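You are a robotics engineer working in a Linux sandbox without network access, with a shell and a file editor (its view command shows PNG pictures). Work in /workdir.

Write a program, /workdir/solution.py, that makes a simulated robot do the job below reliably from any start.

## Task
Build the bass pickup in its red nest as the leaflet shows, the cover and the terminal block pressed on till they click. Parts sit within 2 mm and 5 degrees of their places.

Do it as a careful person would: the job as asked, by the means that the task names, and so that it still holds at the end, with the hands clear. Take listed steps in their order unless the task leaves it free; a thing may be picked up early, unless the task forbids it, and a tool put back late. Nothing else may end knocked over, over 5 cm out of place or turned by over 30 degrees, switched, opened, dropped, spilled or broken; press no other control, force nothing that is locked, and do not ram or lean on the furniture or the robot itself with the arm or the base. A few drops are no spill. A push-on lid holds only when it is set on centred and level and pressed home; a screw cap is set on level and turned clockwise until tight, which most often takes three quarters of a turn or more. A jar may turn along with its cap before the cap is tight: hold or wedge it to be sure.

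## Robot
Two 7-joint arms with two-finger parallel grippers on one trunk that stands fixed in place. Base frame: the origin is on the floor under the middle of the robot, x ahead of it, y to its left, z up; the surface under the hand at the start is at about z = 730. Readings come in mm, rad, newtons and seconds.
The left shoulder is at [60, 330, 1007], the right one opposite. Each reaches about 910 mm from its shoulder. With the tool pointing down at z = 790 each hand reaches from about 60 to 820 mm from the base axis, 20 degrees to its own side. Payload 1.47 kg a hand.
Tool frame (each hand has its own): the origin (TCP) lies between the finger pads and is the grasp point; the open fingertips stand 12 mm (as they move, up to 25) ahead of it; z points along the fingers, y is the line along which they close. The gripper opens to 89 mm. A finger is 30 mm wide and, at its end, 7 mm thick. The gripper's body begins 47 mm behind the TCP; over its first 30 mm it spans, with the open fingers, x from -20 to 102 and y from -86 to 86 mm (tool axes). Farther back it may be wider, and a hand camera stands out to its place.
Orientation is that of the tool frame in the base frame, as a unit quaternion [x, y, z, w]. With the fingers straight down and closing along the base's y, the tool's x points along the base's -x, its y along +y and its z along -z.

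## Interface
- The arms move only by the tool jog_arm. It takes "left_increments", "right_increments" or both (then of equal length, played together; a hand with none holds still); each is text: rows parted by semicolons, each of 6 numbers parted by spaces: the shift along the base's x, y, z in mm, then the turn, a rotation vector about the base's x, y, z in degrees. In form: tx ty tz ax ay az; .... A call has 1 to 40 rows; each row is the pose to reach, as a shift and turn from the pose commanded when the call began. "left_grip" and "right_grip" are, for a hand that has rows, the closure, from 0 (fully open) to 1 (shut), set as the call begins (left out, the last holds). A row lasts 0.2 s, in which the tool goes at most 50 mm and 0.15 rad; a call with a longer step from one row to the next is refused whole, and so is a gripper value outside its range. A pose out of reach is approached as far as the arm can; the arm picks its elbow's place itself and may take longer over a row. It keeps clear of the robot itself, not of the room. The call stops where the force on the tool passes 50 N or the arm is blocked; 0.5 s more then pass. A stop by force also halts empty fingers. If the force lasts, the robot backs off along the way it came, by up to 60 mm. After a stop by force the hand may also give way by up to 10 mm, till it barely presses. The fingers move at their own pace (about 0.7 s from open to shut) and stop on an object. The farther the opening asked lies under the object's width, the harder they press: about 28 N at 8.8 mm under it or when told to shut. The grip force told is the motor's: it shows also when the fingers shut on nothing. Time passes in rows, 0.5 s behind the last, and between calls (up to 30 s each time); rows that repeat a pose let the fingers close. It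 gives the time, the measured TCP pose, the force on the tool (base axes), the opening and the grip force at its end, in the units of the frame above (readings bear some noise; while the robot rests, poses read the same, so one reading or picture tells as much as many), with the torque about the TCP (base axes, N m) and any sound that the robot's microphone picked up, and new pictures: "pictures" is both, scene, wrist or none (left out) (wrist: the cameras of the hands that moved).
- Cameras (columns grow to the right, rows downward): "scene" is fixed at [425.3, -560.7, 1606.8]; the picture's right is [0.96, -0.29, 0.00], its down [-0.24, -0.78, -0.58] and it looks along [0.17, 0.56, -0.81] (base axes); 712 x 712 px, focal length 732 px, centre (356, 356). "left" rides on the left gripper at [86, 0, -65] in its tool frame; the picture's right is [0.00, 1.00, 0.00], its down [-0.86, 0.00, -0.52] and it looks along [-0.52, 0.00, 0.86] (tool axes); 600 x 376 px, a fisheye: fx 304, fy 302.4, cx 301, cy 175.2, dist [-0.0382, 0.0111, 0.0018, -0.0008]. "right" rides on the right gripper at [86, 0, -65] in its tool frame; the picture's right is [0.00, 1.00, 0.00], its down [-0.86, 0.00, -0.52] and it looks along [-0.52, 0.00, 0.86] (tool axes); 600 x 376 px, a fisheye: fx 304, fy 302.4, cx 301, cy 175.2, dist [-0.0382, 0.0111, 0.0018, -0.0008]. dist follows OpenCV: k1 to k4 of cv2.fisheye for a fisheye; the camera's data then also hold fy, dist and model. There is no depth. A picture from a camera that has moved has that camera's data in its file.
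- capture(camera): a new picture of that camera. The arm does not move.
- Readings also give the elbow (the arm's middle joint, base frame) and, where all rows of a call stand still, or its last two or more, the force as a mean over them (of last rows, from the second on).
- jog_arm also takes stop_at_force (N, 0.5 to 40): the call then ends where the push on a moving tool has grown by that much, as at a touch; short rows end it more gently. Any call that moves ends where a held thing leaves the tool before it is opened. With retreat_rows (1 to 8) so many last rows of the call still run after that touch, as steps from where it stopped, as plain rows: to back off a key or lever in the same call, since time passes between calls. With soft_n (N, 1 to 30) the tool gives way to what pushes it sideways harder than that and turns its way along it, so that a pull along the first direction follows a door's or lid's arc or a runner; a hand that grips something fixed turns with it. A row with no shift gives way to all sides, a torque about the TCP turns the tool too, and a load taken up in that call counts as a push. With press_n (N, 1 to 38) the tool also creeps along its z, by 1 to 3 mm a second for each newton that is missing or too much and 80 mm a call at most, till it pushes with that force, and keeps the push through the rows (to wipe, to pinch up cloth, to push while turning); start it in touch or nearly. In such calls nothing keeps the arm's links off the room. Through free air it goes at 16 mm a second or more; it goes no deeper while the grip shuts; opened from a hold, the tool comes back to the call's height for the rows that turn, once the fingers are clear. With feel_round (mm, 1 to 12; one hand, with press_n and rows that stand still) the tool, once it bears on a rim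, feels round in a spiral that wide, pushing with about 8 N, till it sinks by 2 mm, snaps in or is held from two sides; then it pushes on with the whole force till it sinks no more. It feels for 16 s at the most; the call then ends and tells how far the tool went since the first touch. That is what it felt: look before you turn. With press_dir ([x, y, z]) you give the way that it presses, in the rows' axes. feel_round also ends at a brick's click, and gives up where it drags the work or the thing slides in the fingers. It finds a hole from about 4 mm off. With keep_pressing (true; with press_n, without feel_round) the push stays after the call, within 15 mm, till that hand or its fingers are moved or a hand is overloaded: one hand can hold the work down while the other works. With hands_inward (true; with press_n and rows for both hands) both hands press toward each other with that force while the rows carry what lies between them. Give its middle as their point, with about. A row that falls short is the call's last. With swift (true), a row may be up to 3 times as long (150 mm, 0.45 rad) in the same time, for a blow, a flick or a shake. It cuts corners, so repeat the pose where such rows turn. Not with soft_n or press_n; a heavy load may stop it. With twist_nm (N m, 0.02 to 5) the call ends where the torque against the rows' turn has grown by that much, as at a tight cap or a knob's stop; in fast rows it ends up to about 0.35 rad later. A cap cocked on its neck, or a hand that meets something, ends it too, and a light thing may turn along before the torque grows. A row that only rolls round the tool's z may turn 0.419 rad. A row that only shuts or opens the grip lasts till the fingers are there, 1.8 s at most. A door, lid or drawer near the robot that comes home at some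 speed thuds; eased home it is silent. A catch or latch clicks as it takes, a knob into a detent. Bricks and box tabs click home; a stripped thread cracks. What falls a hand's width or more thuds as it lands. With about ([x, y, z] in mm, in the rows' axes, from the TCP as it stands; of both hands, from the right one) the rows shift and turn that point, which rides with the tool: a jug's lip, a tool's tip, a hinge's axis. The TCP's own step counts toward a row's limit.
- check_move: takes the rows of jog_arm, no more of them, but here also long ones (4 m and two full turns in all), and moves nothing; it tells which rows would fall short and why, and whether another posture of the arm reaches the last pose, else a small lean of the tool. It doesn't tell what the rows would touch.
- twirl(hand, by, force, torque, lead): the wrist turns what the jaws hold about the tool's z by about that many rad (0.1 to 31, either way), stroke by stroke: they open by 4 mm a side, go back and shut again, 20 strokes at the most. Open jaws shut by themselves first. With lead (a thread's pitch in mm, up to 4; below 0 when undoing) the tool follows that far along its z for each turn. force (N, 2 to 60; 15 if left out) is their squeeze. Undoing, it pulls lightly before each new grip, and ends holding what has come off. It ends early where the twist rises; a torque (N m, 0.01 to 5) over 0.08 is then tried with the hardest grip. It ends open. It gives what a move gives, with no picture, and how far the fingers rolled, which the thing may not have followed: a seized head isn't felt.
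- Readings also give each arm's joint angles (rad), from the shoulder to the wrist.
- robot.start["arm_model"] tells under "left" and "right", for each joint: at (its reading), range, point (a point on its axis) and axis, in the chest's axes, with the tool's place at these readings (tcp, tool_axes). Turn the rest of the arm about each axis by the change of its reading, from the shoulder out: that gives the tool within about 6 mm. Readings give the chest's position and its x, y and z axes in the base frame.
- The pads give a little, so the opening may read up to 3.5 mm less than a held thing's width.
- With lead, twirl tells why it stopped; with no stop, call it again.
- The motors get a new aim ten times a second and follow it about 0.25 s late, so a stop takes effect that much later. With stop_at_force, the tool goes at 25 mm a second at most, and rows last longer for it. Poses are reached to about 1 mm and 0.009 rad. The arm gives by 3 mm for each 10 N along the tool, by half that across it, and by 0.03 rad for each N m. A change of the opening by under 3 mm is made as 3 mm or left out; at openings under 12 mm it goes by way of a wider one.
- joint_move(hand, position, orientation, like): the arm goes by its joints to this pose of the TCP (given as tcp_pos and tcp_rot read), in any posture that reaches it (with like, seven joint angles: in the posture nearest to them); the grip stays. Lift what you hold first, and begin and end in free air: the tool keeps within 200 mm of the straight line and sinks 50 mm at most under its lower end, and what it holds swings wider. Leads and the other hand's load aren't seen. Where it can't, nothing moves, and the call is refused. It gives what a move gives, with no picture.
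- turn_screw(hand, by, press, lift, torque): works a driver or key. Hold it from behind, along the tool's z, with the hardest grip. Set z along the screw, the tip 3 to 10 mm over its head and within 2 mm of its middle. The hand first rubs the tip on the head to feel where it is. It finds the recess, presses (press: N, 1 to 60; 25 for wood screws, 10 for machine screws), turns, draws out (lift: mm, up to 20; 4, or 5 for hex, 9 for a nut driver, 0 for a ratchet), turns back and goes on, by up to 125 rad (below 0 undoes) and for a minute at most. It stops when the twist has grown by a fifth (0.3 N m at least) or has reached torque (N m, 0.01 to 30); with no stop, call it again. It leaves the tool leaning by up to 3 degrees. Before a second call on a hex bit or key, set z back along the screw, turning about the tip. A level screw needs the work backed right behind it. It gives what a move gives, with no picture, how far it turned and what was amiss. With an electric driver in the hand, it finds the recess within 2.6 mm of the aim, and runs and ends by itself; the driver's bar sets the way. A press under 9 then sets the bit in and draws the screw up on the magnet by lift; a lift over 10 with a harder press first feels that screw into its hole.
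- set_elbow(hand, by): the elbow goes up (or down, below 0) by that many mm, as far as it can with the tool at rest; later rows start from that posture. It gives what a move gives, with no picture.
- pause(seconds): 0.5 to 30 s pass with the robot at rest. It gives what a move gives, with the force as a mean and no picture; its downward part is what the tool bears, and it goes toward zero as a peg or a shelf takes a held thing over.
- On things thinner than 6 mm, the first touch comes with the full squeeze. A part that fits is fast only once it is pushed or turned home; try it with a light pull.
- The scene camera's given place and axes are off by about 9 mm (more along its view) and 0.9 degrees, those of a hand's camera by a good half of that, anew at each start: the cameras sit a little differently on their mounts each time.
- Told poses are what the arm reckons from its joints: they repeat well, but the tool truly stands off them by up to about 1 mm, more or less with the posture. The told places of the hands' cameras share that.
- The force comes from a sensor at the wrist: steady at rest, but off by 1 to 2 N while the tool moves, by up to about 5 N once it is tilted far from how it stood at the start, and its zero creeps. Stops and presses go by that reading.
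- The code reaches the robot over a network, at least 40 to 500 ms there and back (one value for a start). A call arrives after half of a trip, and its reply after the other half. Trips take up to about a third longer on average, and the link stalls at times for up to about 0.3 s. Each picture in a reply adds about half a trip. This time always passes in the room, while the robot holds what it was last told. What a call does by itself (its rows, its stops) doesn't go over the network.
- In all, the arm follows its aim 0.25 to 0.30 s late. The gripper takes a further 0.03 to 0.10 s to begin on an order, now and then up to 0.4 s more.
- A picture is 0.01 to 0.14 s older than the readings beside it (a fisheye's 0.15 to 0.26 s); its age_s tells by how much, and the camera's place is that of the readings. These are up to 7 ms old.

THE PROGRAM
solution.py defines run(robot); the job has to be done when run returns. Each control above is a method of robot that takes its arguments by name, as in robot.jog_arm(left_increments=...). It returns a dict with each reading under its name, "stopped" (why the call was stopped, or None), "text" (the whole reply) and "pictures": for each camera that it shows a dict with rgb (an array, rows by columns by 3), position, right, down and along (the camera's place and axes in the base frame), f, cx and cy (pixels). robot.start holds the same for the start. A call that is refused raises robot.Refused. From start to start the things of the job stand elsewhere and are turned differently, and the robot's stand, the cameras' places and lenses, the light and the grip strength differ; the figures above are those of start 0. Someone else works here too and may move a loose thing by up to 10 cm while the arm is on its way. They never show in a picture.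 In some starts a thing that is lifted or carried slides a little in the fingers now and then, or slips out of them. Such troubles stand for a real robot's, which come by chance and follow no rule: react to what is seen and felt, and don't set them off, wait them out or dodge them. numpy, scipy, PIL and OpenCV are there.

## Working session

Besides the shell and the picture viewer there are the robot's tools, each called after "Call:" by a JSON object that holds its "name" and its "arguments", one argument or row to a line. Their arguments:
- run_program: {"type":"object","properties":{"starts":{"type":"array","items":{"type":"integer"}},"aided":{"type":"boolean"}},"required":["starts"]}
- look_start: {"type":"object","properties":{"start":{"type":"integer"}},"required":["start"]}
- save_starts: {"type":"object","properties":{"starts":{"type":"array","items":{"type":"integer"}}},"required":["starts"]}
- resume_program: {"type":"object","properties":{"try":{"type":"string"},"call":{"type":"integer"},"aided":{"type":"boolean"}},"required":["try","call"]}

Start 0 reads:
time_s: 0.0
left_tcp_pos: [448.2, 114.7, 1009.7]
left_tcp_rot: [0.0, 1.0, 0.0, 0.0]
left_force: [0.0, 0.0, 0.0]
left_torque: [0.0, 0.0, 0.0]
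left_width: 88.7
left_gripper_force: 0.1
left_joint angles: [0.555, -0.11, -0.045, 2.039, -0.005, 1.213, -2.63]
left_elbow: [77.9, 321.0, 1303.9]
right_tcp_pos: [439.8, -261.1, 1053.0]
right_tcp_rot: [0.0, 1.0, 0.001, 0.0]
right_force: [0.0, 0.0, 0.0]
right_torque: [0.0, 0.0, 0.0]
right_width: 88.7
right_gripper_force: 0.0
right_joint angles: [1.569, -0.777, -0.979, 2.07, -0.62, 1.571, -2.389]
right_elbow: [103.0, -515.1, 1236.0]
chest position: [0.1, -0.1, 1006.9]
chest axes: [[1.0, 0.0004, 0.0], [-0.0004, 1.0, 0.0], [0.0, 0.0, 1.0]]
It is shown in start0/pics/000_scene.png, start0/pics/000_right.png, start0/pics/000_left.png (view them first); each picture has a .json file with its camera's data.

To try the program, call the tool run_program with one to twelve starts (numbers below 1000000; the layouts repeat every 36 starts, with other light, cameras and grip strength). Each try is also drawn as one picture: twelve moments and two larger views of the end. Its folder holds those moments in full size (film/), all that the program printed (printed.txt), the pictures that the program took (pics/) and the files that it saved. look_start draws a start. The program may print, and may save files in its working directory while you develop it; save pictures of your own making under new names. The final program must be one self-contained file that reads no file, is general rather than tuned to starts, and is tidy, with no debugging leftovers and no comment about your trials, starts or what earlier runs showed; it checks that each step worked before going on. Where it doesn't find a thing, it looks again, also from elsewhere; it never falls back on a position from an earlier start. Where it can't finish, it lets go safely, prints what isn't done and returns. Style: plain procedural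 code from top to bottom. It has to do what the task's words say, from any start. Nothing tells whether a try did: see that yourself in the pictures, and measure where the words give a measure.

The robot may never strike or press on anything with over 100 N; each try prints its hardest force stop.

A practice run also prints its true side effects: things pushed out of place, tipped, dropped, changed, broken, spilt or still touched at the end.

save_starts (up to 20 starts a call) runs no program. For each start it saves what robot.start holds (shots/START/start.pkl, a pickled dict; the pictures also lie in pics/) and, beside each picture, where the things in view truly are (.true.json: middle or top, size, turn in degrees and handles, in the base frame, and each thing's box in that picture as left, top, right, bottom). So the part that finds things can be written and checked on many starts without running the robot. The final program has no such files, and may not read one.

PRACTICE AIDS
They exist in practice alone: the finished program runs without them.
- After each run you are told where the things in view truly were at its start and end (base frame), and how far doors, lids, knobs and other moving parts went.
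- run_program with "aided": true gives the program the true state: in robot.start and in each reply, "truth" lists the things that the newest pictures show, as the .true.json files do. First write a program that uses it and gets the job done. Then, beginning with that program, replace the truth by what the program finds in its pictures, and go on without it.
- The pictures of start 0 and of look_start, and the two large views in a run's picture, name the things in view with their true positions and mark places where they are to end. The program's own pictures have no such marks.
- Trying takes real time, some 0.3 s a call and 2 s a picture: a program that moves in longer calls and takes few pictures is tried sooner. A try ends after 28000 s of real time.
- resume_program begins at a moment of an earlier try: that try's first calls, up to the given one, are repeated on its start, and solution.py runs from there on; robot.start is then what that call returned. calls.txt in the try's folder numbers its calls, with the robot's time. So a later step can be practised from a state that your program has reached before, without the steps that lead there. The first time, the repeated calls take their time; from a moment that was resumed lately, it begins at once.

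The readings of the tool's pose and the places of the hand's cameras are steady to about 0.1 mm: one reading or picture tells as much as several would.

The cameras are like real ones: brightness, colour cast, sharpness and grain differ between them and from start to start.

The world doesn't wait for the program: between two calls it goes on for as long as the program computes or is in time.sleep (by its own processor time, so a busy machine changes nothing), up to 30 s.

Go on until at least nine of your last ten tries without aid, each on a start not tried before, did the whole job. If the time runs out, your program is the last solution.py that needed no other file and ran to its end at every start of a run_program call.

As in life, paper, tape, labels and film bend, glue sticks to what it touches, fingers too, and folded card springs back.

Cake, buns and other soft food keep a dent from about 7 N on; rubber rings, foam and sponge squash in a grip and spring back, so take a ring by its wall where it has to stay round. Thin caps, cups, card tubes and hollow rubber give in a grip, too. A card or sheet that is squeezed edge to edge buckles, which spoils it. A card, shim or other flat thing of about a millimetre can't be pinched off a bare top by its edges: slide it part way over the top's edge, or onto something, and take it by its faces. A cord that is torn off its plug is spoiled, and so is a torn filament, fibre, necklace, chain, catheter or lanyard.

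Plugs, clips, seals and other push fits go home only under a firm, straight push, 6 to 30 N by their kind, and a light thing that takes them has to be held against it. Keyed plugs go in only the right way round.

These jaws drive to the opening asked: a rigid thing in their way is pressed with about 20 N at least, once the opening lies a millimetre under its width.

```bash
cd /workdir; ls -laR . | head -50; cat start0/pics/*.json; nproc; python3 -c "import cv2, scipy, numpy; print(cv2.__version__, scipy.__version__, numpy.__version__)"
```

```text
.:
total 16
drwxr-xr-x  4 agent agent 4096 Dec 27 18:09 .
drwxr-xr-x 22 root  root  4096 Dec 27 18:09 ..
drwxr-xr-x  2 agent agent 4096 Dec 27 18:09 pics
drwxr-xr-x  3 agent agent 4096 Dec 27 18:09 start0

./pics:
total 8
drwxr-xr-x 2 agent agent 4096 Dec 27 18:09 .
drwxr-xr-x 4 agent agent 4096 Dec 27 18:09 ..

./start0:
total 12
drwxr-xr-x 3 agent agent 4096 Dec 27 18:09 .
drwxr-xr-x 4 agent agent 4096 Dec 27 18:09 ..
drwxr-xr-x 2 agent agent 4096 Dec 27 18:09 pics

./start0/pics:
total 1300
drwxr-xr-x 2 agent agent   4096 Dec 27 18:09 .
drwxr-xr-x 3 agent agent   4096 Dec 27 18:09 ..
-rw-r--r-- 1 agent agent    272 Jan  1  1970 000_left.json
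-rw-r--r-- 1 agent agent 309779 Jan  1  1970 000_left.png
-rw-r--r-- 1 agent agent    271 Jan  1  1970 000_right.json
-rw-r--r-- 1 agent agent 362446 Jan  1  1970 000_right.png
-rw-r--r-- 1 agent agent    197 Jan  1  1970 000_scene.json
-rw-r--r-- 1 agent agent 634853 Jan  1  1970 000_scene.png
{"position": [361.5, 113.9, 1073.8], "right": [-0.0003, 1.0, -0.0013], "down": [0.8564, 0.0009, 0.5163], "along": [0.5163, -0.0009, -0.8564], "f": 304.0, "cx": 301.0, "cy": 175.2, "fy": 302.4, "dist": [-0.0382, 0.0111, 0.0018, -0.0008], "model": "fisheye", "age_s": 0.197}{"position": [353.0, -260.6, 1118.4], "right": [0.0006, 1.0, 0.0005], "down": [0.8563, -0.0008, 0.5166], "along": [0.5166, 0.0001, -0.8563], "f": 304.0, "cx": 301.0, "cy": 175.2, "fy": 302.4, "dist": [-0.0382, 0.0111, 0.0018, -0.0008], "model": "fisheye", "age_s": 0.261}{"position": [425.3, -560.7, 1606.8], "right": [0.9556, -0.2947, 0.0], "down": [-0.2397, -0.7771, -0.5819], "along": [0.1715, 0.5561, -0.8132], "f": 732.1, "cx": 356.0, "cy": 356.0, "age_s": 0.036}2
4.12.0 1.16.1 2.3.5
```

View /workdir/start0/pics/000_scene.png

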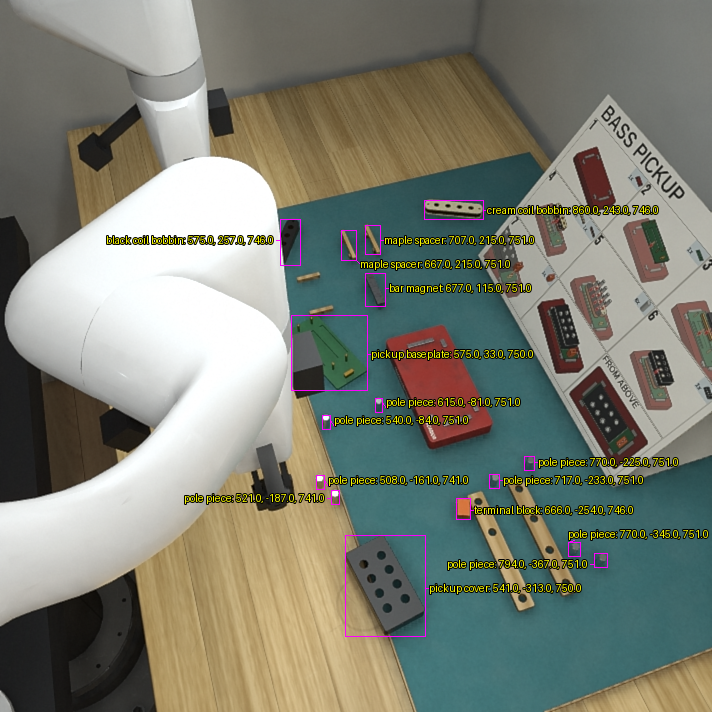

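View /workdir/start0/pics/000_right.png

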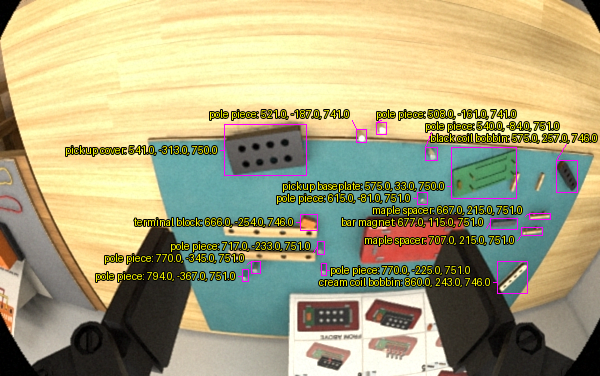

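View /workdir/start0/pics/000_left.png

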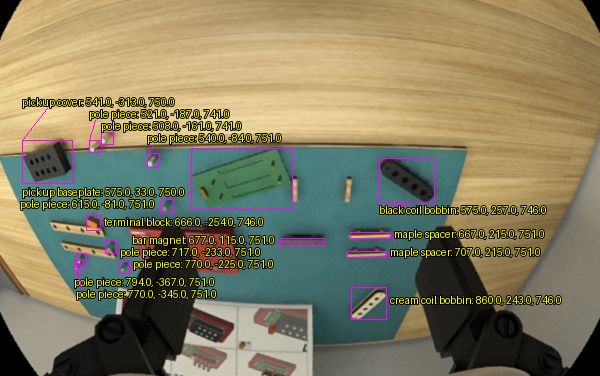

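Call:
{"name": "save_starts", "arguments": {
  "starts": [0,1,2,3,4,5,6,7,8,9,10,11,12,13,14,15,16,17,18,19]
}}

```text
shots/0: start.pkl, pics/000_scene.true.json, pics/000_right.true.json, pics/000_left.true.json
shots/1: start.pkl, pics/000_scene.true.json, pics/000_right.true.json, pics/000_left.true.json
shots/2: start.pkl, pics/000_scene.true.json, pics/000_right.true.json, pics/000_left.true.json
shots/3: start.pkl, pics/000_scene.true.json, pics/000_right.true.json, pics/000_left.true.json
shots/4: start.pkl, pics/000_scene.true.json, pics/000_right.true.json, pics/000_left.true.json
shots/5: start.pkl, pics/000_scene.true.json, pics/000_right.true.json, pics/000_left.true.json
shots/6: start.pkl, pics/000_scene.true.json, pics/000_right.true.json, pics/000_left.true.json
shots/7: start.pkl, pics/000_scene.true.json, pics/000_right.true.json, pics/000_left.true.json
shots/8: start.pkl, pics/000_scene.true.json, pics/000_right.true.json, pics/000_left.true.json
shots/9: start.pkl, pics/000_scene.true.json, pics/000_right.true.json, pics/000_left.true.json
shots/10: start.pkl, pics/000_scene.true.json, pics/000_right.true.json, pics/000_left.true.json
shots/11: start.pkl, pics/000_scene.true.json, pics/000_right.true.json, pics/000_left.true.json
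shots/12: start.pkl, pics/000_scene.true.json, pics/000_right.true.json, pics/000_left.true.json
shots/13: start.pkl, pics/000_scene.true.json, pics/000_right.true.json, pics/000_left.true.json
shots/14: start.pkl, pics/000_scene.true.json, pics/000_right.true.json, pics/000_left.true.json
shots/15: start.pkl, pics/000_scene.true.json, pics/000_right.true.json, pics/000_left.true.json
shots/16: start.pkl, pics/000_scene.true.json, pics/000_right.true.json, pics/000_left.true.json
shots/17: start.pkl, pics/000_scene.true.json, pics/000_right.true.json, pics/000_left.true.json
shots/18: start.pkl, pics/000_scene.true.json, pics/000_right.true.json, pics/000_left.true.json
shots/19: start.pkl, pics/000_scene.true.json, pics/000_right.true.json, pics/000_left.true.json
```

Call:
{"name": "look_start", "arguments": {
  "start": 1
}}

```text
time_s: 0.0
left_tcp_pos: [535.9, 341.6, 1017.6]
left_tcp_rot: [-0.001, 1.0, 0.0, 0.0]
left_force: [0.0, 0.0, 0.0]
left_torque: [0.0, 0.0, 0.0]
left_width: 88.7
left_gripper_force: 0.2
left_joint angles: [1.73, -0.674, -1.386, 1.859, -0.665, 1.459, -2.66]
left_elbow: [138.0, 495.1, 1242.2]
right_tcp_pos: [430.5, -169.8, 996.3]
right_tcp_rot: [-0.001, 1.0, 0.0, 0.0]
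right_force: [0.0, 0.0, 0.0]
right_torque: [0.0, 0.0, 0.0]
right_width: 88.7
right_gripper_force: 0.0
right_joint angles: [1.443, -0.412, -0.906, 2.194, -0.342, 1.23, -2.443]
right_elbow: [90.1, -421.8, 1288.2]
chest position: [0.0, -0.1, 1006.9]
chest axes: [[1.0, 0.0004, 0.0], [-0.0004, 1.0, 0.0], [0.0, 0.0, 1.0]]
pictures: runs/002_start1/pics/000_scene.png, runs/002_start1/pics/000_right.png, runs/002_start1/pics/000_left.png
```

```bash
cd /workdir; ls shots/0 shots/0/pics; cat shots/0/pics/000_scene.true.json; python3 -c "
import pickle
d=pickle.load(open('shots/0/start.pkl','rb'))
for k,v in d.items():
    if k=='pictures':
        for c,p in v.items(): print(c,{a:(b if a!='rgb' else b.shape) for a,b in p.items()})
    else: print(k,repr(v))
"
```

```text
shots/0:
pics
start.pkl

shots/0/pics:
000_left.json
000_left.png
000_left.true.json
000_right.json
000_right.png
000_right.true.json
000_scene.json
000_scene.png
000_scene.true.json
{"time_s": 0.0, "things": [{"name": "pickup baseplate", "centre": [575.0, 33.0, 750.0], "size": [126.0, 54.0, 20.0], "yaw": -71.0, "tilt": 0, "foot_top_z": [740.0, 760.0], "box": [291, 315, 367, 390]}, {"name": "bar magnet", "centre": [677.0, 115.0, 751.0], "size": [62.0, 12.0, 6.0], "yaw": -90.0, "tilt": 0, "foot_top_z": [748.0, 754.0], "box": [365, 273, 385, 306]}, {"name": "maple spacer", "centre": [667.0, 215.0, 751.0], "size": [62.0, 6.0, 6.0], "yaw": -90.0, "tilt": 0, "foot_top_z": [748.0, 754.0], "box": [341, 230, 356, 260]}, {"name": "maple spacer", "centre": [707.0, 215.0, 751.0], "size": [62.0, 6.0, 6.0], "yaw": -90.0, "tilt": 0, "foot_top_z": [748.0, 754.0], "box": [365, 225, 380, 254]}, {"name": "black coil bobbin", "centre": [575.0, 257.0, 746.0], "size": [95.0, 22.0, 13.0], "yaw": 57.0, "tilt": 0, "foot_top_z": [740.0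, 753.0], "box": [280, 219, 300, 265]}, {"name": "cream coil bobbin", "centre": [860.0, 243.0, 746.0], "size": [95.0, 22.0, 13.0], "yaw": -26.0, "tilt": 0, "foot_top_z": [740.0, 753.0], "box": [424, 200, 483, 219]}, {"name": "pole piece", "centre": [540.0, -84.0, 751.0], "size": [9.0, 9.0, 22.0], "yaw": -145.0, "tilt": 0, "foot_top_z": [740.0, 762.0], "box": [322, 415, 330, 429]}, {"name": "pole piece", "centre": [770.0, -225.0, 751.0], "size": [9.0, 9.0, 22.0], "yaw": -108.0, "tilt": 0, "foot_top_z": [740.0, 762.0], "box": [524, 456, 534, 470]}, {"name": "pole piece", "centre": [794.0, -367.0, 751.0], "size": [9.0, 9.0, 22.0], "yaw": 1.0, "tilt": 0, "foot_top_z": [740.0, 762.0], "box": [594, 553, 607, 567]}, {"name": "pole piece", "centre": [508.0, -161.0, 741.0], "size": [9.0, 9.0, 22.0], "yaw": 106.0, "tilt": 0, "foot_top_z": [730.0, 752.0], "box": [316, 475, 324, 489]}, {"name": "pole piece", "centre": [615.0, -81.0, 751.0], "size": [9.0, 9.0, 22.0], "yaw": -19.0, "tilt": 0, "foot_top_z": [740.0, 762.0], "box": [375, 398, 382, 412]}, {"name": "pole piece", "centre": [521.0, -187.0, 741.0], "size": [9.0, 9.0, 22.0], "yaw": -69.0, "tilt": 0, "foot_top_z": [730.0, 752.0], "box": [331, 490, 339, 504]}, {"name": "pole piece", "centre": [717.0, -233.0, 751.0], "size": [9.0, 9.0, 22.0], "yaw": -95.0, "tilt": 0, "foot_top_z": [740.0, 762.0], "box": [489, 474, 499, 488]}, {"name": "pole piece", "centre": [770.0, -345.0, 751.0], "size": [9.0, 9.0, 22.0], "yaw": 78.0, "tilt": 0, "foot_top_z": [740.0, 762.0], "box": [568, 542, 580, 556]}, {"name": "pickup cover", "centre": [541.0, -313.0, 750.0], "size": [101.0, 52.0, 19.0], "yaw": 99.0, "tilt": 0, "foot_top_z": [740.0, 759.0], "box": [345, 535, 425, 636]}, {"name": "terminal block", "centre": [666.0, -254.0, 746.0], "size": [12.0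, 22.0, 15.0], "yaw": -23.0, "tilt": 90, "foot_top_z": [740.0, 752.0], "box": [456, 498, 470, 519]}]}stopped None
text 'time_s: 0.0\nleft_tcp_pos: [448.2, 114.7, 1009.7]\nleft_tcp_rot: [0.0, 1.0, 0.0, 0.0]\nleft_force: [0.0, 0.0, 0.0]\nleft_torque: [0.0, 0.0, 0.0]\nleft_width: 88.7\nleft_gripper_force: 0.1\nleft_joint angles: [0.555, -0.11, -0.045, 2.039, -0.005, 1.213, -2.63]\nleft_elbow: [77.9, 321.0, 1303.9]\nright_tcp_pos: [439.8, -261.1, 1053.0]\nright_tcp_rot: [0.0, 1.0, 0.001, 0.0]\nright_force: [0.0, 0.0, 0.0]\nright_torque: [0.0, 0.0, 0.0]\nright_width: 88.7\nright_gripper_force: 0.0\nright_joint angles: [1.569, -0.777, -0.979, 2.07, -0.62, 1.571, -2.389]\nright_elbow: [103.0, -515.1, 1236.0]\nchest position: [0.1, -0.1, 1006.9]\nchest axes: [[1.0, 0.0004, 0.0], [-0.0004, 1.0, 0.0], [0.0, 0.0, 1.0]]'
time_s 0.0
left_tcp_pos [448.2, 114.7, 1009.7]
left_tcp_rot [0.0, 1.0, 0.0, 0.0]
left_force [0.0, 0.0, 0.0]
left_torque [0.0, 0.0, 0.0]
left_width 88.7
left_gripper_force 0.1
left_joint angles [0.555, -0.11, -0.045, 2.039, -0.005, 1.213, -2.63]
left_elbow [77.9, 321.0, 1303.9]
right_tcp_pos [439.8, -261.1, 1053.0]
right_tcp_rot [0.0, 1.0, 0.001, 0.0]
right_force [0.0, 0.0, 0.0]
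right_torque [0.0, 0.0, 0.0]
right_width 88.7
right_gripper_force 0.0
right_joint angles [1.569, -0.777, -0.979, 2.07, -0.62, 1.571, -2.389]
right_elbow [103.0, -515.1, 1236.0]
chest position [0.1, -0.1, 1006.9]
chest axes [[1.0, 0.0004, 0.0], [-0.0004, 1.0, 0.0], [0.0, 0.0, 1.0]]
scene {'position': array([ 425.3, -560.7, 1606.8]), 'right': array([ 0.9556, -0.2947,  0.    ]), 'down': array([-0.2397, -0.7771, -0.5819]), 'along': array([ 0.1715,  0.5561, -0.8132]), 'f': 732.1, 'cx': 356.0, 'cy': 356.0, 'age_s': 0.036, 'rgb': (712, 712, 3)}
right {'position': array([ 353. , -260.6, 1118.4]), 'right': array([6.e-04, 1.e+00, 5.e-04]), 'down': array([ 8.563e-01, -8.000e-04,  5.166e-01]), 'along': array([ 5.166e-01,  1.000e-04, -8.563e-01]), 'f': 304.0, 'cx': 301.0, 'cy': 175.2, 'fy': 302.4, 'dist': array([-0.0382,  0.0111,  0.0018, -0.0008]), 'model': 'fisheye', 'age_s': 0.261, 'rgb': (376, 600, 3)}
left {'position': array([ 361.5,  113.9, 1073.8]), 'right': array([-3.0e-04,  1.0e+00, -1.3e-03]), 'down': array([0.8564, 0.0009, 0.5163]), 'along': array([ 0.5163, -0.0009, -0.8564]), 'f': 304.0, 'cx': 301.0, 'cy': 175.2, 'fy': 302.4, 'dist': array([-0.0382,  0.0111,  0.0018, -0.0008]), 'model': 'fisheye', 'age_s': 0.197, 'rgb': (376, 600, 3)}
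arm_model {'left': {'at': [0.55501, -0.10961, -0.04625, 2.03837, -0.00541, 1.21283, -2.63039], 'range': [[-3.05433, 3.05433], [-2.02458, 2.05949], [-3.05433, 3.05433], [-0.05236, 3.15905], [-3.05433, 3.05433], [-1.65806, 3.10669], [-3.05433, 3.05433]], 'point': [[60.0, 330.0, 0.0], [60.0, 330.0, 0.0], [32.8, 346.9, 291.2], [78.4, 321.5, 297.0], [382.0, 151.6, 249.5], [382.0, 151.6, 249.5], [448.3, 114.5, 152.5]], 'axis': [[0.0, 0.0, -1.0], [0.527, 0.8498, 0.0], [0.0929, -0.0576, -0.994], [0.4875, 0.8731, -0.005], [-0.8169, 0.4581, 0.3505], [0.4891, 0.8722, -0.0001], [0.0002, -0.0001, 1.0]], 'slides': [False, False, False, False, False, False, False], 'tcp': [448.3, 114.5, 2.7], 'tool_axes': [[-1.0, -0.0002, 0.0002], [-0.0002, 1.0, 0.0001], [-0.0002, 0.0001, -1.0]]}, 'right': {'at': [1.5687, -0.77685, -0.97965, 2.07083, -0.62029, 1.5708, -2.38901], 'range': [[-3.05433, 3.05433], [-2.02458, 2.05949], [-3.05433, 3.05433], [-0.05236, 3.15905], [-3.05433, 3.05433], [-1.65806, 3.10669], [-3.05433, 3.05433]], 'point': [[60.0, -330.0, 0.0], [60.0, -330.0, 0.0], [59.6, -535.4, 208.9], [103.2, -514.6, 229.4], [384.1, -313.6, 292.8], [384.1, -313.6, 292.8], [439.5, -261.5, 195.9]], 'axis': [[0.0, 0.0, 1.0], [-1.0, 0.002, 0.0], [-0.0014, -0.7011, 0.7131], [-0.5561, 0.5932, 0.5821], [0.7301, 0.6834, 0.001], [-0.6834, 0.7301, 0.0011], [-0.0001, 0.0015, -1.0]], 'slides': [False, False, False, False, False, False, False], 'tcp': [439.5, -261.3, 46.1], 'tool_axes': [[-1.0, 0.0003, 0.0001], [0.0003, 1.0, 0.0015], [-0.0001, 0.0015, -1.0]]}}
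```

View /workdir/runs/002_start1/pics/000_scene.png

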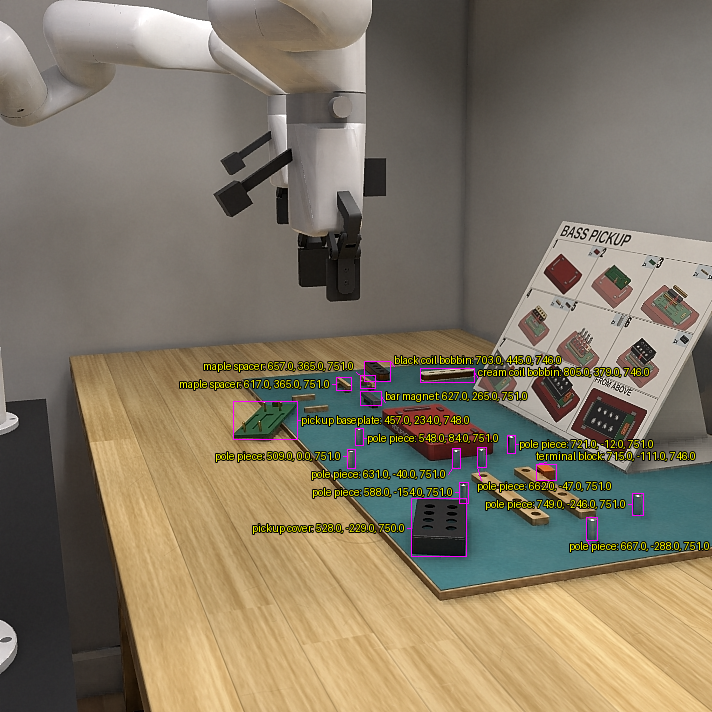

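```bash
cd /workdir; cat > mont.py <<'E'
import sys, cv2, numpy as np
def mont(files, out, cols, scale=1.0):
    ims=[cv2.imread(f) if isinstance(f,str) else f for f in files]
    ims=[cv2.resize(i,None,fx=scale,fy=scale,interpolation=cv2.INTER_AREA if scale<1 else cv2.INTER_CUBIC) for i in ims]
    h=max(i.shape[0] for i in ims); w=max(i.shape[1] for i in ims)
    rows=(len(ims)+cols-1)//cols
    M=np.zeros((rows*h,cols*w,3),np.uint8)
    for k,i in enumerate(ims):
        if i.ndim==2: i=cv2.cvtColor(i,cv2.COLOR_GRAY2BGR)
        M[k//cols*h:k//cols*h+i.shape[0],k%cols*w:k%cols*w+i.shape[1]]=i
    cv2.imwrite(out,M)
if __name__=='__main__':
    mont(sys.argv[4:],sys.argv[1],int(sys.argv[2]),float(sys.argv[3]))
E
mkdir -p v; python3 mont.py v/a.png 3 0.9 shots/{0,2,3,4,5,6}/pics/000_scene.png
python3 - <<'E'
import json,glob,pickle
for s in range(20):
    T={}
    allt=[]
    for c in ('scene','left','right'):
        for t in json.load(open(f'shots/{s}/pics/000_{c}.true.json'))['things']:
            k=(t['name'],tuple(t['centre']))
            T[k]=t
    d=pickle.load(open(f'shots/{s}/start.pkl','rb'))
    print('---',s,d['pictures']['scene']['position'],d['pictures']['scene']['f'],d['pictures']['scene']['rgb'].shape,d['left_tcp_pos'],d['right_tcp_pos'])
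    for k,t in T.items():
        if t['name']!='pole piece': print('  ',t['name'],t['centre'],t['size'],t['yaw'],t['tilt'],t['foot_top_z'])
    print('  poles',[(t['centre'],t['tilt']) if t['tilt'] else t['centre'] for t in T.values() if t['name']=='pole piece'])
E
```

```text
--- 0 [ 425.3 -560.7 1606.8] 732.1 (712, 712, 3) [448.2, 114.7, 1009.7] [439.8, -261.1, 1053.0]
   pickup baseplate [575.0, 33.0, 750.0] [126.0, 54.0, 20.0] -71.0 0 [740.0, 760.0]
   bar magnet [677.0, 115.0, 751.0] [62.0, 12.0, 6.0] -90.0 0 [748.0, 754.0]
   maple spacer [667.0, 215.0, 751.0] [62.0, 6.0, 6.0] -90.0 0 [748.0, 754.0]
   maple spacer [707.0, 215.0, 751.0] [62.0, 6.0, 6.0] -90.0 0 [748.0, 754.0]
   black coil bobbin [575.0, 257.0, 746.0] [95.0, 22.0, 13.0] 57.0 0 [740.0, 753.0]
   cream coil bobbin [860.0, 243.0, 746.0] [95.0, 22.0, 13.0] -26.0 0 [740.0, 753.0]
   pickup cover [541.0, -313.0, 750.0] [101.0, 52.0, 19.0] 99.0 0 [740.0, 759.0]
   terminal block [666.0, -254.0, 746.0] [12.0, 22.0, 15.0] -23.0 90 [740.0, 752.0]
  poles [[540.0, -84.0, 751.0], [770.0, -225.0, 751.0], [794.0, -367.0, 751.0], [508.0, -161.0, 741.0], [615.0, -81.0, 751.0], [521.0, -187.0, 741.0], [717.0, -233.0, 751.0], [770.0, -345.0, 751.0]]
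--- 1 [  160.4 -1071.3  1127.3] 974.0 (712, 712, 3) [535.9, 341.6, 1017.6] [430.5, -169.8, 996.3]
   pickup baseplate [457.0, 234.0, 748.0] [126.0, 54.0, 20.0] 57.0 8 [730.0, 765.0]
   bar magnet [627.0, 265.0, 751.0] [62.0, 12.0, 6.0] -90.0 0 [748.0, 754.0]
   maple spacer [617.0, 365.0, 751.0] [62.0, 6.0, 6.0] -90.0 0 [748.0, 754.0]
   maple spacer [657.0, 365.0, 751.0] [62.0, 6.0, 6.0] -90.0 0 [748.0, 754.0]
   black coil bobbin [703.0, 445.0, 746.0] [95.0, 22.0, 13.0] -94.0 0 [740.0, 753.0]
   cream coil bobbin [805.0, 379.0, 746.0] [95.0, 22.0, 13.0] -179.0 0 [740.0, 753.0]
   pickup cover [528.0, -229.0, 750.0] [101.0, 52.0, 19.0] 65.0 0 [740.0, 759.0]
   terminal block [715.0, -111.0, 746.0] [12.0, 22.0, 15.0] 177.0 90 [740.0, 752.0]
  poles [[631.0, -40.0, 751.0], [721.0, -12.0, 751.0], [509.0, 0.0, 751.0], [548.0, 84.0, 751.0], [662.0, -47.0, 751.0], [588.0, -154.0, 751.0], [667.0, -288.0, 751.0], [749.0, -246.0, 751.0]]
--- 2 [   7.3 -756.  1059.6] 780.6 (712, 712, 3) [437.7, 149.7, 991.5] [483.1, -254.1, 989.0]
   pickup baseplate [459.0, -40.0, 747.0] [126.0, 54.0, 20.0] 85.0 12 [730.0, 763.0]
   bar magnet [627.0, 215.0, 751.0] [62.0, 12.0, 6.0] -90.0 0 [748.0, 754.0]
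   maple spacer [617.0, 315.0, 751.0] [62.0, 6.0, 6.0] -90.0 0 [748.0, 754.0]
   maple spacer [657.0, 315.0, 751.0] [62.0, 6.0, 6.0] -90.0 0 [748.0, 754.0]
   black coil bobbin [506.0, 213.0, 746.0] [95.0, 22.0, 13.0] -71.0 0 [740.0, 753.0]
   cream coil bobbin [782.0, 344.0, 746.0] [95.0, 22.0, 13.0] -176.0 0 [740.0, 753.0]
   pickup cover [469.0, -202.0, 748.0] [101.0, 52.0, 19.0] -115.0 11 [730.0, 767.0]
   terminal block [529.0, 68.0, 746.0] [12.0, 22.0, 15.0] -112.0 90 [740.0, 752.0]
  poles [[741.0, -128.0, 751.0], [553.0, -5.0, 751.0], [669.0, -112.0, 751.0], [749.0, -7.0, 751.0], ([466.0, 123.0, 735.0], 90), [717.0, -145.0, 751.0], [706.0, -361.0, 751.0], [754.0, -284.0, 751.0]]
--- 3 [ 145.2 -753.7 1354.8] 978.1 (712, 712, 3) [445.8, 123.7, 1021.3] [402.7, -227.6, 1063.2]
   pickup baseplate [467.0, 150.0, 748.0] [126.0, 54.0, 20.0] 83.0 14 [730.0, 766.0]
   bar magnet [627.0, 165.0, 751.0] [62.0, 12.0, 6.0] -90.0 0 [748.0, 754.0]
   maple spacer [617.0, 265.0, 751.0] [62.0, 6.0, 6.0] -90.0 0 [748.0, 754.0]
   maple spacer [657.0, 265.0, 751.0] [62.0, 6.0, 6.0] -90.0 0 [748.0, 754.0]
   black coil bobbin [713.0, 141.0, 746.0] [95.0, 22.0, 13.0] -168.0 0 [740.0, 753.0]
   cream coil bobbin [810.0, 302.0, 746.0] [95.0, 22.0, 13.0] 36.0 0 [740.0, 753.0]
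   pickup cover [444.0, -128.0, 745.0] [101.0, 52.0, 19.0] 66.0 8 [730.0, 761.0]
   terminal block [569.0, 0.0, 746.0] [12.0, 22.0, 15.0] 162.0 90 [740.0, 752.0]
  poles [[549.0, -254.0, 751.0], [703.0, -138.0, 751.0], [624.0, -426.0, 751.0], [668.0, -332.0, 751.0], [516.0, -60.0, 751.0], [756.0, -266.0, 751.0], [754.0, -78.0, 751.0], [492.0, -211.0, 751.0]]
--- 4 [ 435.7 -196.7 1762.8] 784.5 (712, 712, 3) [384.8, 72.8, 1058.9] [480.1, -401.4, 988.0]
   pickup baseplate [513.0, -3.0, 748.0] [126.0, 54.0, 20.0] 64.0 9 [730.0, 766.0]
   bar magnet [678.0, 65.0, 751.0] [62.0, 12.0, 6.0] -90.0 0 [748.0, 754.0]
   maple spacer [668.0, 165.0, 751.0] [62.0, 6.0, 6.0] -90.0 0 [748.0, 754.0]
   maple spacer [708.0, 165.0, 751.0] [62.0, 6.0, 6.0] -90.0 0 [748.0, 754.0]
   black coil bobbin [662.0, 259.0, 746.0] [95.0, 22.0, 13.0] 19.0 0 [740.0, 753.0]
   cream coil bobbin [817.0, 154.0, 746.0] [95.0, 22.0, 13.0] -170.0 0 [740.0, 753.0]
   pickup cover [547.0, -423.0, 750.0] [101.0, 52.0, 19.0] -17.0 0 [740.0, 759.0]
   terminal block [716.0, -425.0, 746.0] [12.0, 22.0, 15.0] -23.0 90 [740.0, 752.0]
  poles [[726.0, -395.0, 751.0], [529.0, -170.0, 751.0], [490.0, -330.0, 741.0], [756.0, -283.0, 751.0], [626.0, -102.0, 751.0], [684.0, -262.0, 751.0], [629.0, -343.0, 751.0], [807.0, -201.0, 751.0]]
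--- 5 [ 300.7 -738.8 1849.4] 978.1 (712, 712, 3) [442.4, 136.6, 999.0] [406.6, -220.9, 1042.8]
   pickup baseplate [583.0, 344.0, 750.0] [126.0, 54.0, 20.0] -17.0 0 [740.0, 760.0]
   bar magnet [677.0, 215.0, 751.0] [62.0, 12.0, 6.0] -90.0 0 [748.0, 754.0]
   maple spacer [667.0, 315.0, 751.0] [62.0, 6.0, 6.0] -90.0 0 [748.0, 754.0]
   maple spacer [707.0, 315.0, 751.0] [62.0, 6.0, 6.0] -90.0 0 [748.0, 754.0]
   black coil bobbin [745.0, 207.0, 746.0] [95.0, 22.0, 13.0] 90.0 0 [740.0, 753.0]
   cream coil bobbin [815.0, 70.0, 746.0] [95.0, 22.0, 13.0] -114.0 0 [740.0, 753.0]
   pickup cover [509.0, -30.0, 747.0] [101.0, 52.0, 19.0] -140.0 8 [730.0, 765.0]
   terminal block [607.0, -309.0, 746.0] [12.0, 22.0, 15.0] 65.0 90 [740.0, 752.0]
  poles [[644.0, -94.0, 751.0], [502.0, -126.0, 741.0], [634.0, 47.0, 751.0], [580.0, -273.0, 751.0], [601.0, -82.0, 751.0], [545.0, -137.0, 751.0], [738.0, -366.0, 751.0], [602.0, -244.0, 751.0]]
--- 6 [ 276.5 -635.9 1372. ] 919.0 (712, 712, 3) [584.4, 298.0, 1013.7] [412.3, -210.2, 1037.1]
   pickup baseplate [593.0, 355.0, 750.0] [126.0, 54.0, 20.0] 11.0 0 [740.0, 760.0]
   bar magnet [627.0, 165.0, 751.0] [62.0, 12.0, 6.0] -90.0 0 [748.0, 754.0]
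   maple spacer [617.0, 265.0, 751.0] [62.0, 6.0, 6.0] -90.0 0 [748.0, 754.0]
   maple spacer [657.0, 265.0, 751.0] [62.0, 6.0, 6.0] -90.0 0 [748.0, 754.0]
   black coil bobbin [547.0, 178.0, 746.0] [95.0, 22.0, 13.0] 148.0 0 [740.0, 753.0]
   cream coil bobbin [767.0, 15.0, 746.0] [95.0, 22.0, 13.0] 80.0 0 [740.0, 753.0]
   pickup cover [455.0, -54.0, 747.0] [101.0, 52.0, 19.0] -54.0 8 [730.0, 763.0]
   terminal block [751.0, -115.0, 746.0] [12.0, 22.0, 15.0] -48.0 90 [740.0, 752.0]
  poles [[661.0, -142.0, 751.0], [586.0, -79.0, 751.0], [495.0, -155.0, 751.0], [606.0, -217.0, 751.0], [623.0, -343.0, 751.0], [752.0, -83.0, 751.0], [585.0, -30.0, 751.0], [670.0, -234.0, 751.0]]
--- 7 [ 157.8 -669.1 1754. ] 978.1 (712, 712, 3) [407.5, 219.1, 1028.0] [385.1, -76.7, 1081.1]
   pickup baseplate [439.0, 167.0, 746.0] [126.0, 54.0, 20.0] 6.0 6 [730.0, 763.0]
   bar magnet [628.0, 265.0, 751.0] [62.0, 12.0, 6.0] -90.0 0 [748.0, 754.0]
   maple spacer [618.0, 365.0, 751.0] [62.0, 6.0, 6.0] -90.0 0 [748.0, 754.0]
   maple spacer [658.0, 365.0, 751.0] [62.0, 6.0, 6.0] -90.0 0 [748.0, 754.0]
   black coil bobbin [714.0, 253.0, 746.0] [95.0, 22.0, 13.0] 98.0 0 [740.0, 753.0]
   cream coil bobbin [767.0, 18.0, 746.0] [95.0, 22.0, 13.0] 106.0 0 [740.0, 753.0]
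   pickup cover [560.0, -109.0, 750.0] [101.0, 52.0, 19.0] -93.0 0 [740.0, 759.0]
   terminal block [436.0, -16.0, 736.0] [12.0, 22.0, 15.0] 65.0 90 [730.0, 742.0]
  poles [[741.0, -141.0, 751.0], [491.0, -69.0, 751.0], [715.0, -186.0, 751.0], [568.0, 3.0, 751.0], ([461.0, -97.0, 735.0], 90), [593.0, -179.0, 751.0], [527.0, -33.0, 751.0], [546.0, -216.0, 751.0]]
--- 8 [ 317.1 -710.1 1385. ] 741.3 (712, 712, 3) [397.2, 237.7, 1047.6] [365.7, -139.7, 1077.6]
   pickup baseplate [440.0, 163.0, 747.0] [126.0, 54.0, 20.0] -32.0 6 [730.0, 763.0]
   bar magnet [627.0, 265.0, 751.0] [62.0, 12.0, 6.0] -90.0 0 [748.0, 754.0]
   maple spacer [617.0, 365.0, 751.0] [62.0, 6.0, 6.0] -90.0 0 [748.0, 754.0]
   maple spacer [657.0, 365.0, 751.0] [62.0, 6.0, 6.0] -90.0 0 [748.0, 754.0]
   black coil bobbin [519.0, 295.0, 746.0] [95.0, 22.0, 13.0] 166.0 0 [740.0, 753.0]
   cream coil bobbin [773.0, 310.0, 746.0] [95.0, 22.0, 13.0] -90.0 0 [740.0, 753.0]
   pickup cover [660.0, -297.0, 750.0] [101.0, 52.0, 19.0] 161.0 0 [740.0, 759.0]
   terminal block [517.0, -112.0, 746.0] [12.0, 22.0, 15.0] -23.0 90 [740.0, 752.0]
  poles [[679.0, -50.0, 751.0], [530.0, 55.0, 751.0], [720.0, -212.0, 751.0], ([464.0, -184.0, 735.0], 90), [622.0, -187.0, 751.0], [761.0, 55.0, 751.0], [731.0, 86.0, 751.0], [753.0, -87.0, 751.0]]
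--- 9 [ 324.5  -39.2 1791.8] 887.1 (712, 712, 3) [425.0, 183.5, 1035.0] [559.7, -305.7, 992.8]
   pickup baseplate [505.0, 167.0, 748.0] [126.0, 54.0, 20.0] 13.0 6 [730.0, 766.0]
   bar magnet [678.0, 115.0, 751.0] [62.0, 12.0, 6.0] -90.0 0 [748.0, 754.0]
   maple spacer [668.0, 215.0, 751.0] [62.0, 6.0, 6.0] -90.0 0 [748.0, 754.0]
   maple spacer [708.0, 215.0, 751.0] [62.0, 6.0, 6.0] -90.0 0 [748.0, 754.0]
   black coil bobbin [752.0, 86.0, 746.0] [95.0, 22.0, 13.0] -175.0 0 [740.0, 753.0]
   cream coil bobbin [894.0, 194.0, 746.0] [95.0, 22.0, 13.0] 37.0 0 [740.0, 753.0]
   pickup cover [719.0, -474.0, 750.0] [101.0, 52.0, 19.0] 154.0 0 [740.0, 759.0]
   terminal block [604.0, -75.0, 746.0] [12.0, 22.0, 15.0] -36.0 90 [740.0, 752.0]
  poles [[531.0, -28.0, 751.0], [589.0, -5.0, 751.0], [624.0, -109.0, 751.0], [600.0, -213.0, 751.0], [668.0, -193.0, 751.0], [708.0, -187.0, 751.0], [547.0, -130.0, 751.0], [507.0, -219.0, 741.0]]
--- 10 [ 331.5 -697.9 1501.8] 824.5 (712, 712, 3) [446.7, 121.1, 982.7] [390.7, -248.0, 1060.8]
   pickup baseplate [510.0, 1.0, 750.0] [126.0, 54.0, 20.0] -97.0 0 [740.0, 760.0]
   bar magnet [627.0, 165.0, 751.0] [62.0, 12.0, 6.0] -90.0 0 [748.0, 754.0]
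   maple spacer [617.0, 265.0, 751.0] [62.0, 6.0, 6.0] -90.0 0 [748.0, 754.0]
   maple spacer [657.0, 265.0, 751.0] [62.0, 6.0, 6.0] -90.0 0 [748.0, 754.0]
   black coil bobbin [764.0, 98.0, 746.0] [95.0, 22.0, 13.0] -97.0 0 [740.0, 753.0]
   cream coil bobbin [779.0, 258.0, 746.0] [95.0, 22.0, 13.0] -120.0 0 [740.0, 753.0]
   pickup cover [494.0, -217.0, 750.0] [101.0, 52.0, 19.0] 16.0 0 [740.0, 759.0]
   terminal block [665.0, -190.0, 746.0] [12.0, 22.0, 15.0] -178.0 90 [740.0, 752.0]
  poles [[719.0, -171.0, 751.0], [666.0, -410.0, 751.0], [726.0, 20.0, 751.0], [743.0, -283.0, 751.0], [583.0, 114.0, 751.0], [660.0, -383.0, 751.0], [623.0, -361.0, 751.0], [562.0, -377.0, 751.0]]
--- 11 [ 273.5 -847.2 1133.8] 746.2 (712, 712, 3) [376.8, 106.4, 1086.5] [392.0, -245.6, 1059.4]
   pickup baseplate [559.0, 284.0, 755.0] [126.0, 54.0, 20.0] -78.0 4 [740.0, 769.0]
   bar magnet [627.0, 165.0, 751.0] [62.0, 12.0, 6.0] -90.0 0 [748.0, 754.0]
   maple spacer [617.0, 265.0, 751.0] [62.0, 6.0, 6.0] -90.0 0 [748.0, 754.0]
   maple spacer [657.0, 265.0, 751.0] [62.0, 6.0, 6.0] -90.0 0 [748.0, 754.0]
   black coil bobbin [445.0, 82.0, 742.0] [95.0, 22.0, 13.0] 172.0 7 [730.0, 755.0]
   cream coil bobbin [812.0, 275.0, 746.0] [95.0, 22.0, 13.0] -64.0 0 [740.0, 753.0]
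   pickup cover [507.0, -297.0, 750.0] [101.0, 52.0, 19.0] -166.0 0 [740.0, 759.0]
   terminal block [610.0, -395.0, 746.0] [12.0, 22.0, 15.0] 79.0 90 [740.0, 752.0]
  poles [[442.0, -147.0, 741.0], [759.0, -373.0, 751.0], [464.0, -141.0, 741.0], [588.0, -110.0, 751.0], [563.0, -12.0, 751.0], [690.0, -427.0, 751.0], [741.0, -150.0, 751.0], [608.0, -263.0, 751.0]]
--- 12 [ 333.2 -600.9 1572.3] 752.8 (712, 712, 3) [412.3, 210.0, 1081.8] [417.4, -200.4, 1068.4]
   pickup baseplate [538.0, 104.0, 758.0] [126.0, 54.0, 20.0] 20.0 0 [748.0, 769.0]
   bar magnet [627.0, 115.0, 751.0] [62.0, 12.0, 6.0] -90.0 0 [748.0, 754.0]
   maple spacer [617.0, 215.0, 751.0] [62.0, 6.0, 6.0] -90.0 0 [748.0, 754.0]
   maple spacer [657.0, 215.0, 751.0] [62.0, 6.0, 6.0] -90.0 0 [748.0, 754.0]
   black coil bobbin [706.0, 257.0, 746.0] [95.0, 22.0, 13.0] 63.0 0 [740.0, 753.0]
   cream coil bobbin [812.0, 219.0, 746.0] [95.0, 22.0, 13.0] 87.0 0 [740.0, 753.0]
   pickup cover [566.0, -396.0, 750.0] [101.0, 52.0, 19.0] -2.0 0 [740.0, 759.0]
   terminal block [730.0, 50.0, 746.0] [12.0, 22.0, 15.0] 35.0 90 [740.0, 752.0]
  poles [[535.0, -159.0, 751.0], [460.0, -337.0, 741.0], [664.0, -373.0, 751.0], [663.0, -244.0, 751.0], [654.0, -198.0, 751.0], [472.0, -153.0, 741.0], [741.0, -2.0, 751.0], [754.0, -386.0, 751.0]]
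--- 13 [ 446.4 -620.  1619.5] 844.6 (712, 712, 3) [444.0, 130.4, 1019.1] [384.5, -257.6, 1092.2]
   pickup baseplate [617.0, 194.0, 750.0] [126.0, 54.0, 20.0] -89.0 0 [740.0, 760.0]
   bar magnet [677.0, 65.0, 751.0] [62.0, 12.0, 6.0] -90.0 0 [748.0, 754.0]
   maple spacer [667.0, 165.0, 751.0] [62.0, 6.0, 6.0] -90.0 0 [748.0, 754.0]
   maple spacer [707.0, 165.0, 751.0] [62.0, 6.0, 6.0] -90.0 0 [748.0, 754.0]
   black coil bobbin [811.0, 209.0, 746.0] [95.0, 22.0, 13.0] 142.0 0 [740.0, 753.0]
   cream coil bobbin [823.0, 110.0, 746.0] [95.0, 22.0, 13.0] -90.0 0 [740.0, 753.0]
   pickup cover [525.0, -98.0, 749.0] [101.0, 52.0, 19.0] -153.0 10 [730.0, 769.0]
   terminal block [781.0, -462.0, 746.0] [12.0, 22.0, 15.0] 76.0 90 [740.0, 752.0]
  poles [[546.0, -269.0, 751.0], [771.0, -390.0, 751.0], [705.0, -270.0, 751.0], [635.0, -198.0, 751.0], [620.0, -25.0, 751.0], [703.0, -355.0, 751.0], [650.0, -277.0, 751.0], [778.0, -295.0, 751.0]]
--- 14 [ 115.3 -648.2 1402.2] 836.1 (712, 712, 3) [428.1, 175.2, 1028.8] [376.5, -106.9, 1082.1]
   pickup baseplate [489.0, 156.0, 750.0] [126.0, 54.0, 20.0] -123.0 0 [740.0, 760.0]
   bar magnet [628.0, 265.0, 751.0] [62.0, 12.0, 6.0] -90.0 0 [748.0, 754.0]
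   maple spacer [618.0, 365.0, 751.0] [62.0, 6.0, 6.0] -90.0 0 [748.0, 754.0]
   maple spacer [658.0, 365.0, 751.0] [62.0, 6.0, 6.0] -90.0 0 [748.0, 754.0]
   black coil bobbin [505.0, 284.0, 746.0] [95.0, 22.0, 13.0] -4.0 0 [740.0, 753.0]
   cream coil bobbin [809.0, 403.0, 746.0] [95.0, 22.0, 13.0] 6.0 0 [740.0, 753.0]
   pickup cover [602.0, -298.0, 750.0] [101.0, 52.0, 19.0] -130.0 0 [740.0, 759.0]
   terminal block [745.0, -80.0, 746.0] [12.0, 22.0, 15.0] -33.0 90 [740.0, 752.0]
  poles [[721.0, -302.0, 751.0], [577.0, 50.0, 751.0], [694.0, -300.0, 751.0], [519.0, 33.0, 751.0], [694.0, 183.0, 751.0], [483.0, -20.0, 751.0], [572.0, 82.0, 751.0], [521.0, -259.0, 751.0]]
--- 15 [ 208.3 -522.  1440.5] 811.6 (712, 712, 3) [549.2, 329.2, 1010.6] [454.5, -88.7, 1047.5]
   pickup baseplate [596.0, 387.0, 755.0] [126.0, 54.0, 20.0] 118.0 4 [740.0, 769.0]
   bar magnet [677.0, 265.0, 751.0] [62.0, 12.0, 6.0] -90.0 0 [748.0, 754.0]
   maple spacer [667.0, 365.0, 751.0] [62.0, 6.0, 6.0] -90.0 0 [748.0, 754.0]
   maple spacer [707.0, 365.0, 751.0] [62.0, 6.0, 6.0] -90.0 0 [748.0, 754.0]
   black coil bobbin [519.0, 225.0, 744.0] [95.0, 22.0, 13.0] 77.0 22 [729.0, 758.0]
   cream coil bobbin [845.0, 390.0, 746.0] [95.0, 22.0, 13.0] -5.0 0 [740.0, 753.0]
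   pickup cover [606.0, -201.0, 750.0] [101.0, 52.0, 19.0] 93.0 0 [740.0, 759.0]
   terminal block [798.0, -44.0, 746.0] [12.0, 22.0, 15.0] 142.0 90 [740.0, 752.0]
  poles [[591.0, 13.0, 751.0], [743.0, -286.0, 751.0], [512.0, -87.0, 741.0], [599.0, -99.0, 751.0], [698.0, -78.0, 751.0], [608.0, 56.0, 751.0], [552.0, -16.0, 751.0], [763.0, -77.0, 751.0]]
--- 16 [ 435.1 -675.2 1582.6] 747.2 (712, 712, 3) [389.8, 38.6, 1075.5] [374.7, -272.4, 1092.3]
   pickup baseplate [514.0, -89.0, 748.0] [126.0, 54.0, 20.0] 46.0 8 [730.0, 767.0]
   bar magnet [677.0, 65.0, 751.0] [62.0, 12.0, 6.0] -90.0 0 [748.0, 754.0]
   maple spacer [667.0, 165.0, 751.0] [62.0, 6.0, 6.0] -90.0 0 [748.0, 754.0]
   maple spacer [707.0, 165.0, 751.0] [62.0, 6.0, 6.0] -90.0 0 [748.0, 754.0]
   black coil bobbin [576.0, 75.0, 746.0] [95.0, 22.0, 13.0] -146.0 0 [740.0, 753.0]
   cream coil bobbin [823.0, 110.0, 746.0] [95.0, 22.0, 13.0] -90.0 0 [740.0, 753.0]
   pickup cover [505.0, -234.0, 747.0] [101.0, 52.0, 19.0] 41.0 8 [730.0, 764.0]
   terminal block [596.0, -353.0, 746.0] [12.0, 22.0, 15.0] 46.0 90 [740.0, 752.0]
  poles [[603.0, -170.0, 751.0], [503.0, -350.0, 741.0], [684.0, -467.0, 751.0], [537.0, -357.0, 751.0], [638.0, -341.0, 751.0], [770.0, -241.0, 751.0], [715.0, -428.0, 751.0], [623.0, -124.0, 751.0]]
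--- 17 [ 292.5 -661.2 1392. ] 768.6 (712, 712, 3) [414.5, 205.6, 1060.4] [428.1, -177.2, 1016.6]
   pickup baseplate [493.0, -12.0, 746.0] [126.0, 54.0, 20.0] -113.0 7 [730.0, 762.0]
   bar magnet [677.0, 265.0, 751.0] [62.0, 12.0, 6.0] -90.0 0 [748.0, 754.0]
   maple spacer [667.0, 365.0, 751.0] [62.0, 6.0, 6.0] -90.0 0 [748.0, 754.0]
   maple spacer [707.0, 365.0, 751.0] [62.0, 6.0, 6.0] -90.0 0 [748.0, 754.0]
   black coil bobbin [800.0, 203.0, 746.0] [95.0, 22.0, 13.0] -113.0 0 [740.0, 753.0]
   cream coil bobbin [909.0, 336.0, 746.0] [95.0, 22.0, 13.0] -154.0 0 [740.0, 753.0]
   pickup cover [579.0, 145.0, 750.0] [101.0, 52.0, 19.0] -130.0 0 [740.0, 759.0]
   terminal block [788.0, 34.0, 746.0] [12.0, 22.0, 15.0] -111.0 90 [740.0, 752.0]
  poles [[623.0, -63.0, 751.0], [652.0, -177.0, 751.0], [716.0, -286.0, 751.0], [724.0, -207.0, 751.0], [617.0, -18.0, 751.0], [753.0, -259.0, 751.0], [608.0, 59.0, 751.0], [584.0, -257.0, 751.0]]
--- 18 [ 359.3 -721.3 1394. ] 770.0 (712, 712, 3) [419.0, 198.0, 1067.2] [443.1, -213.9, 1065.0]
   pickup baseplate [508.0, -61.0, 748.0] [126.0, 54.0, 20.0] 62.0 8 [730.0, 765.0]
   bar magnet [677.0, 215.0, 751.0] [62.0, 12.0, 6.0] -90.0 0 [748.0, 754.0]
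   maple spacer [667.0, 315.0, 751.0] [62.0, 6.0, 6.0] -90.0 0 [748.0, 754.0]
   maple spacer [707.0, 315.0, 751.0] [62.0, 6.0, 6.0] -90.0 0 [748.0, 754.0]
   black coil bobbin [806.0, 106.0, 746.0] [95.0, 22.0, 13.0] 77.0 0 [740.0, 753.0]
   cream coil bobbin [839.0, 346.0, 746.0] [95.0, 22.0, 13.0] 118.0 0 [740.0, 753.0]
   pickup cover [619.0, -235.0, 750.0] [101.0, 52.0, 19.0] 94.0 0 [740.0, 759.0]
   terminal block [746.0, -103.0, 746.0] [12.0, 22.0, 15.0] 34.0 90 [740.0, 752.0]
  poles [[611.0, 3.0, 751.0], [696.0, -91.0, 751.0], [749.0, -340.0, 751.0], [604.0, -112.0, 751.0], [703.0, -327.0, 751.0], [769.0, -139.0, 751.0], ([516.0, -242.0, 735.0], 90), [723.0, -221.0, 751.0]]
--- 19 [ 276.  -528.4 1512.4] 781.9 (712, 712, 3) [417.7, 198.5, 1032.5] [370.3, -126.3, 1091.3]
   pickup baseplate [510.0, 176.0, 750.0] [126.0, 54.0, 20.0] 1.0 0 [740.0, 760.0]
   bar magnet [627.0, 265.0, 751.0] [62.0, 12.0, 6.0] -90.0 0 [748.0, 754.0]
   maple spacer [617.0, 365.0, 751.0] [62.0, 6.0, 6.0] -90.0 0 [748.0, 754.0]
   maple spacer [657.0, 365.0, 751.0] [62.0, 6.0, 6.0] -90.0 0 [748.0, 754.0]
   black coil bobbin [670.0, 202.0, 746.0] [95.0, 22.0, 13.0] 170.0 0 [740.0, 753.0]
   cream coil bobbin [790.0, 380.0, 746.0] [95.0, 22.0, 13.0] -56.0 0 [740.0, 753.0]
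   pickup cover [563.0, -226.0, 750.0] [101.0, 52.0, 19.0] 100.0 0 [740.0, 759.0]
   terminal block [503.0, -52.0, 746.0] [12.0, 22.0, 15.0] -38.0 90 [740.0, 752.0]
  poles [[671.0, -278.0, 751.0], [736.0, -228.0, 751.0], [615.0, -35.0, 751.0], [758.0, -166.0, 751.0], [724.0, -136.0, 751.0], [543.0, 90.0, 751.0], [509.0, 17.0, 751.0], [462.0, -23.0, 741.0]]
```

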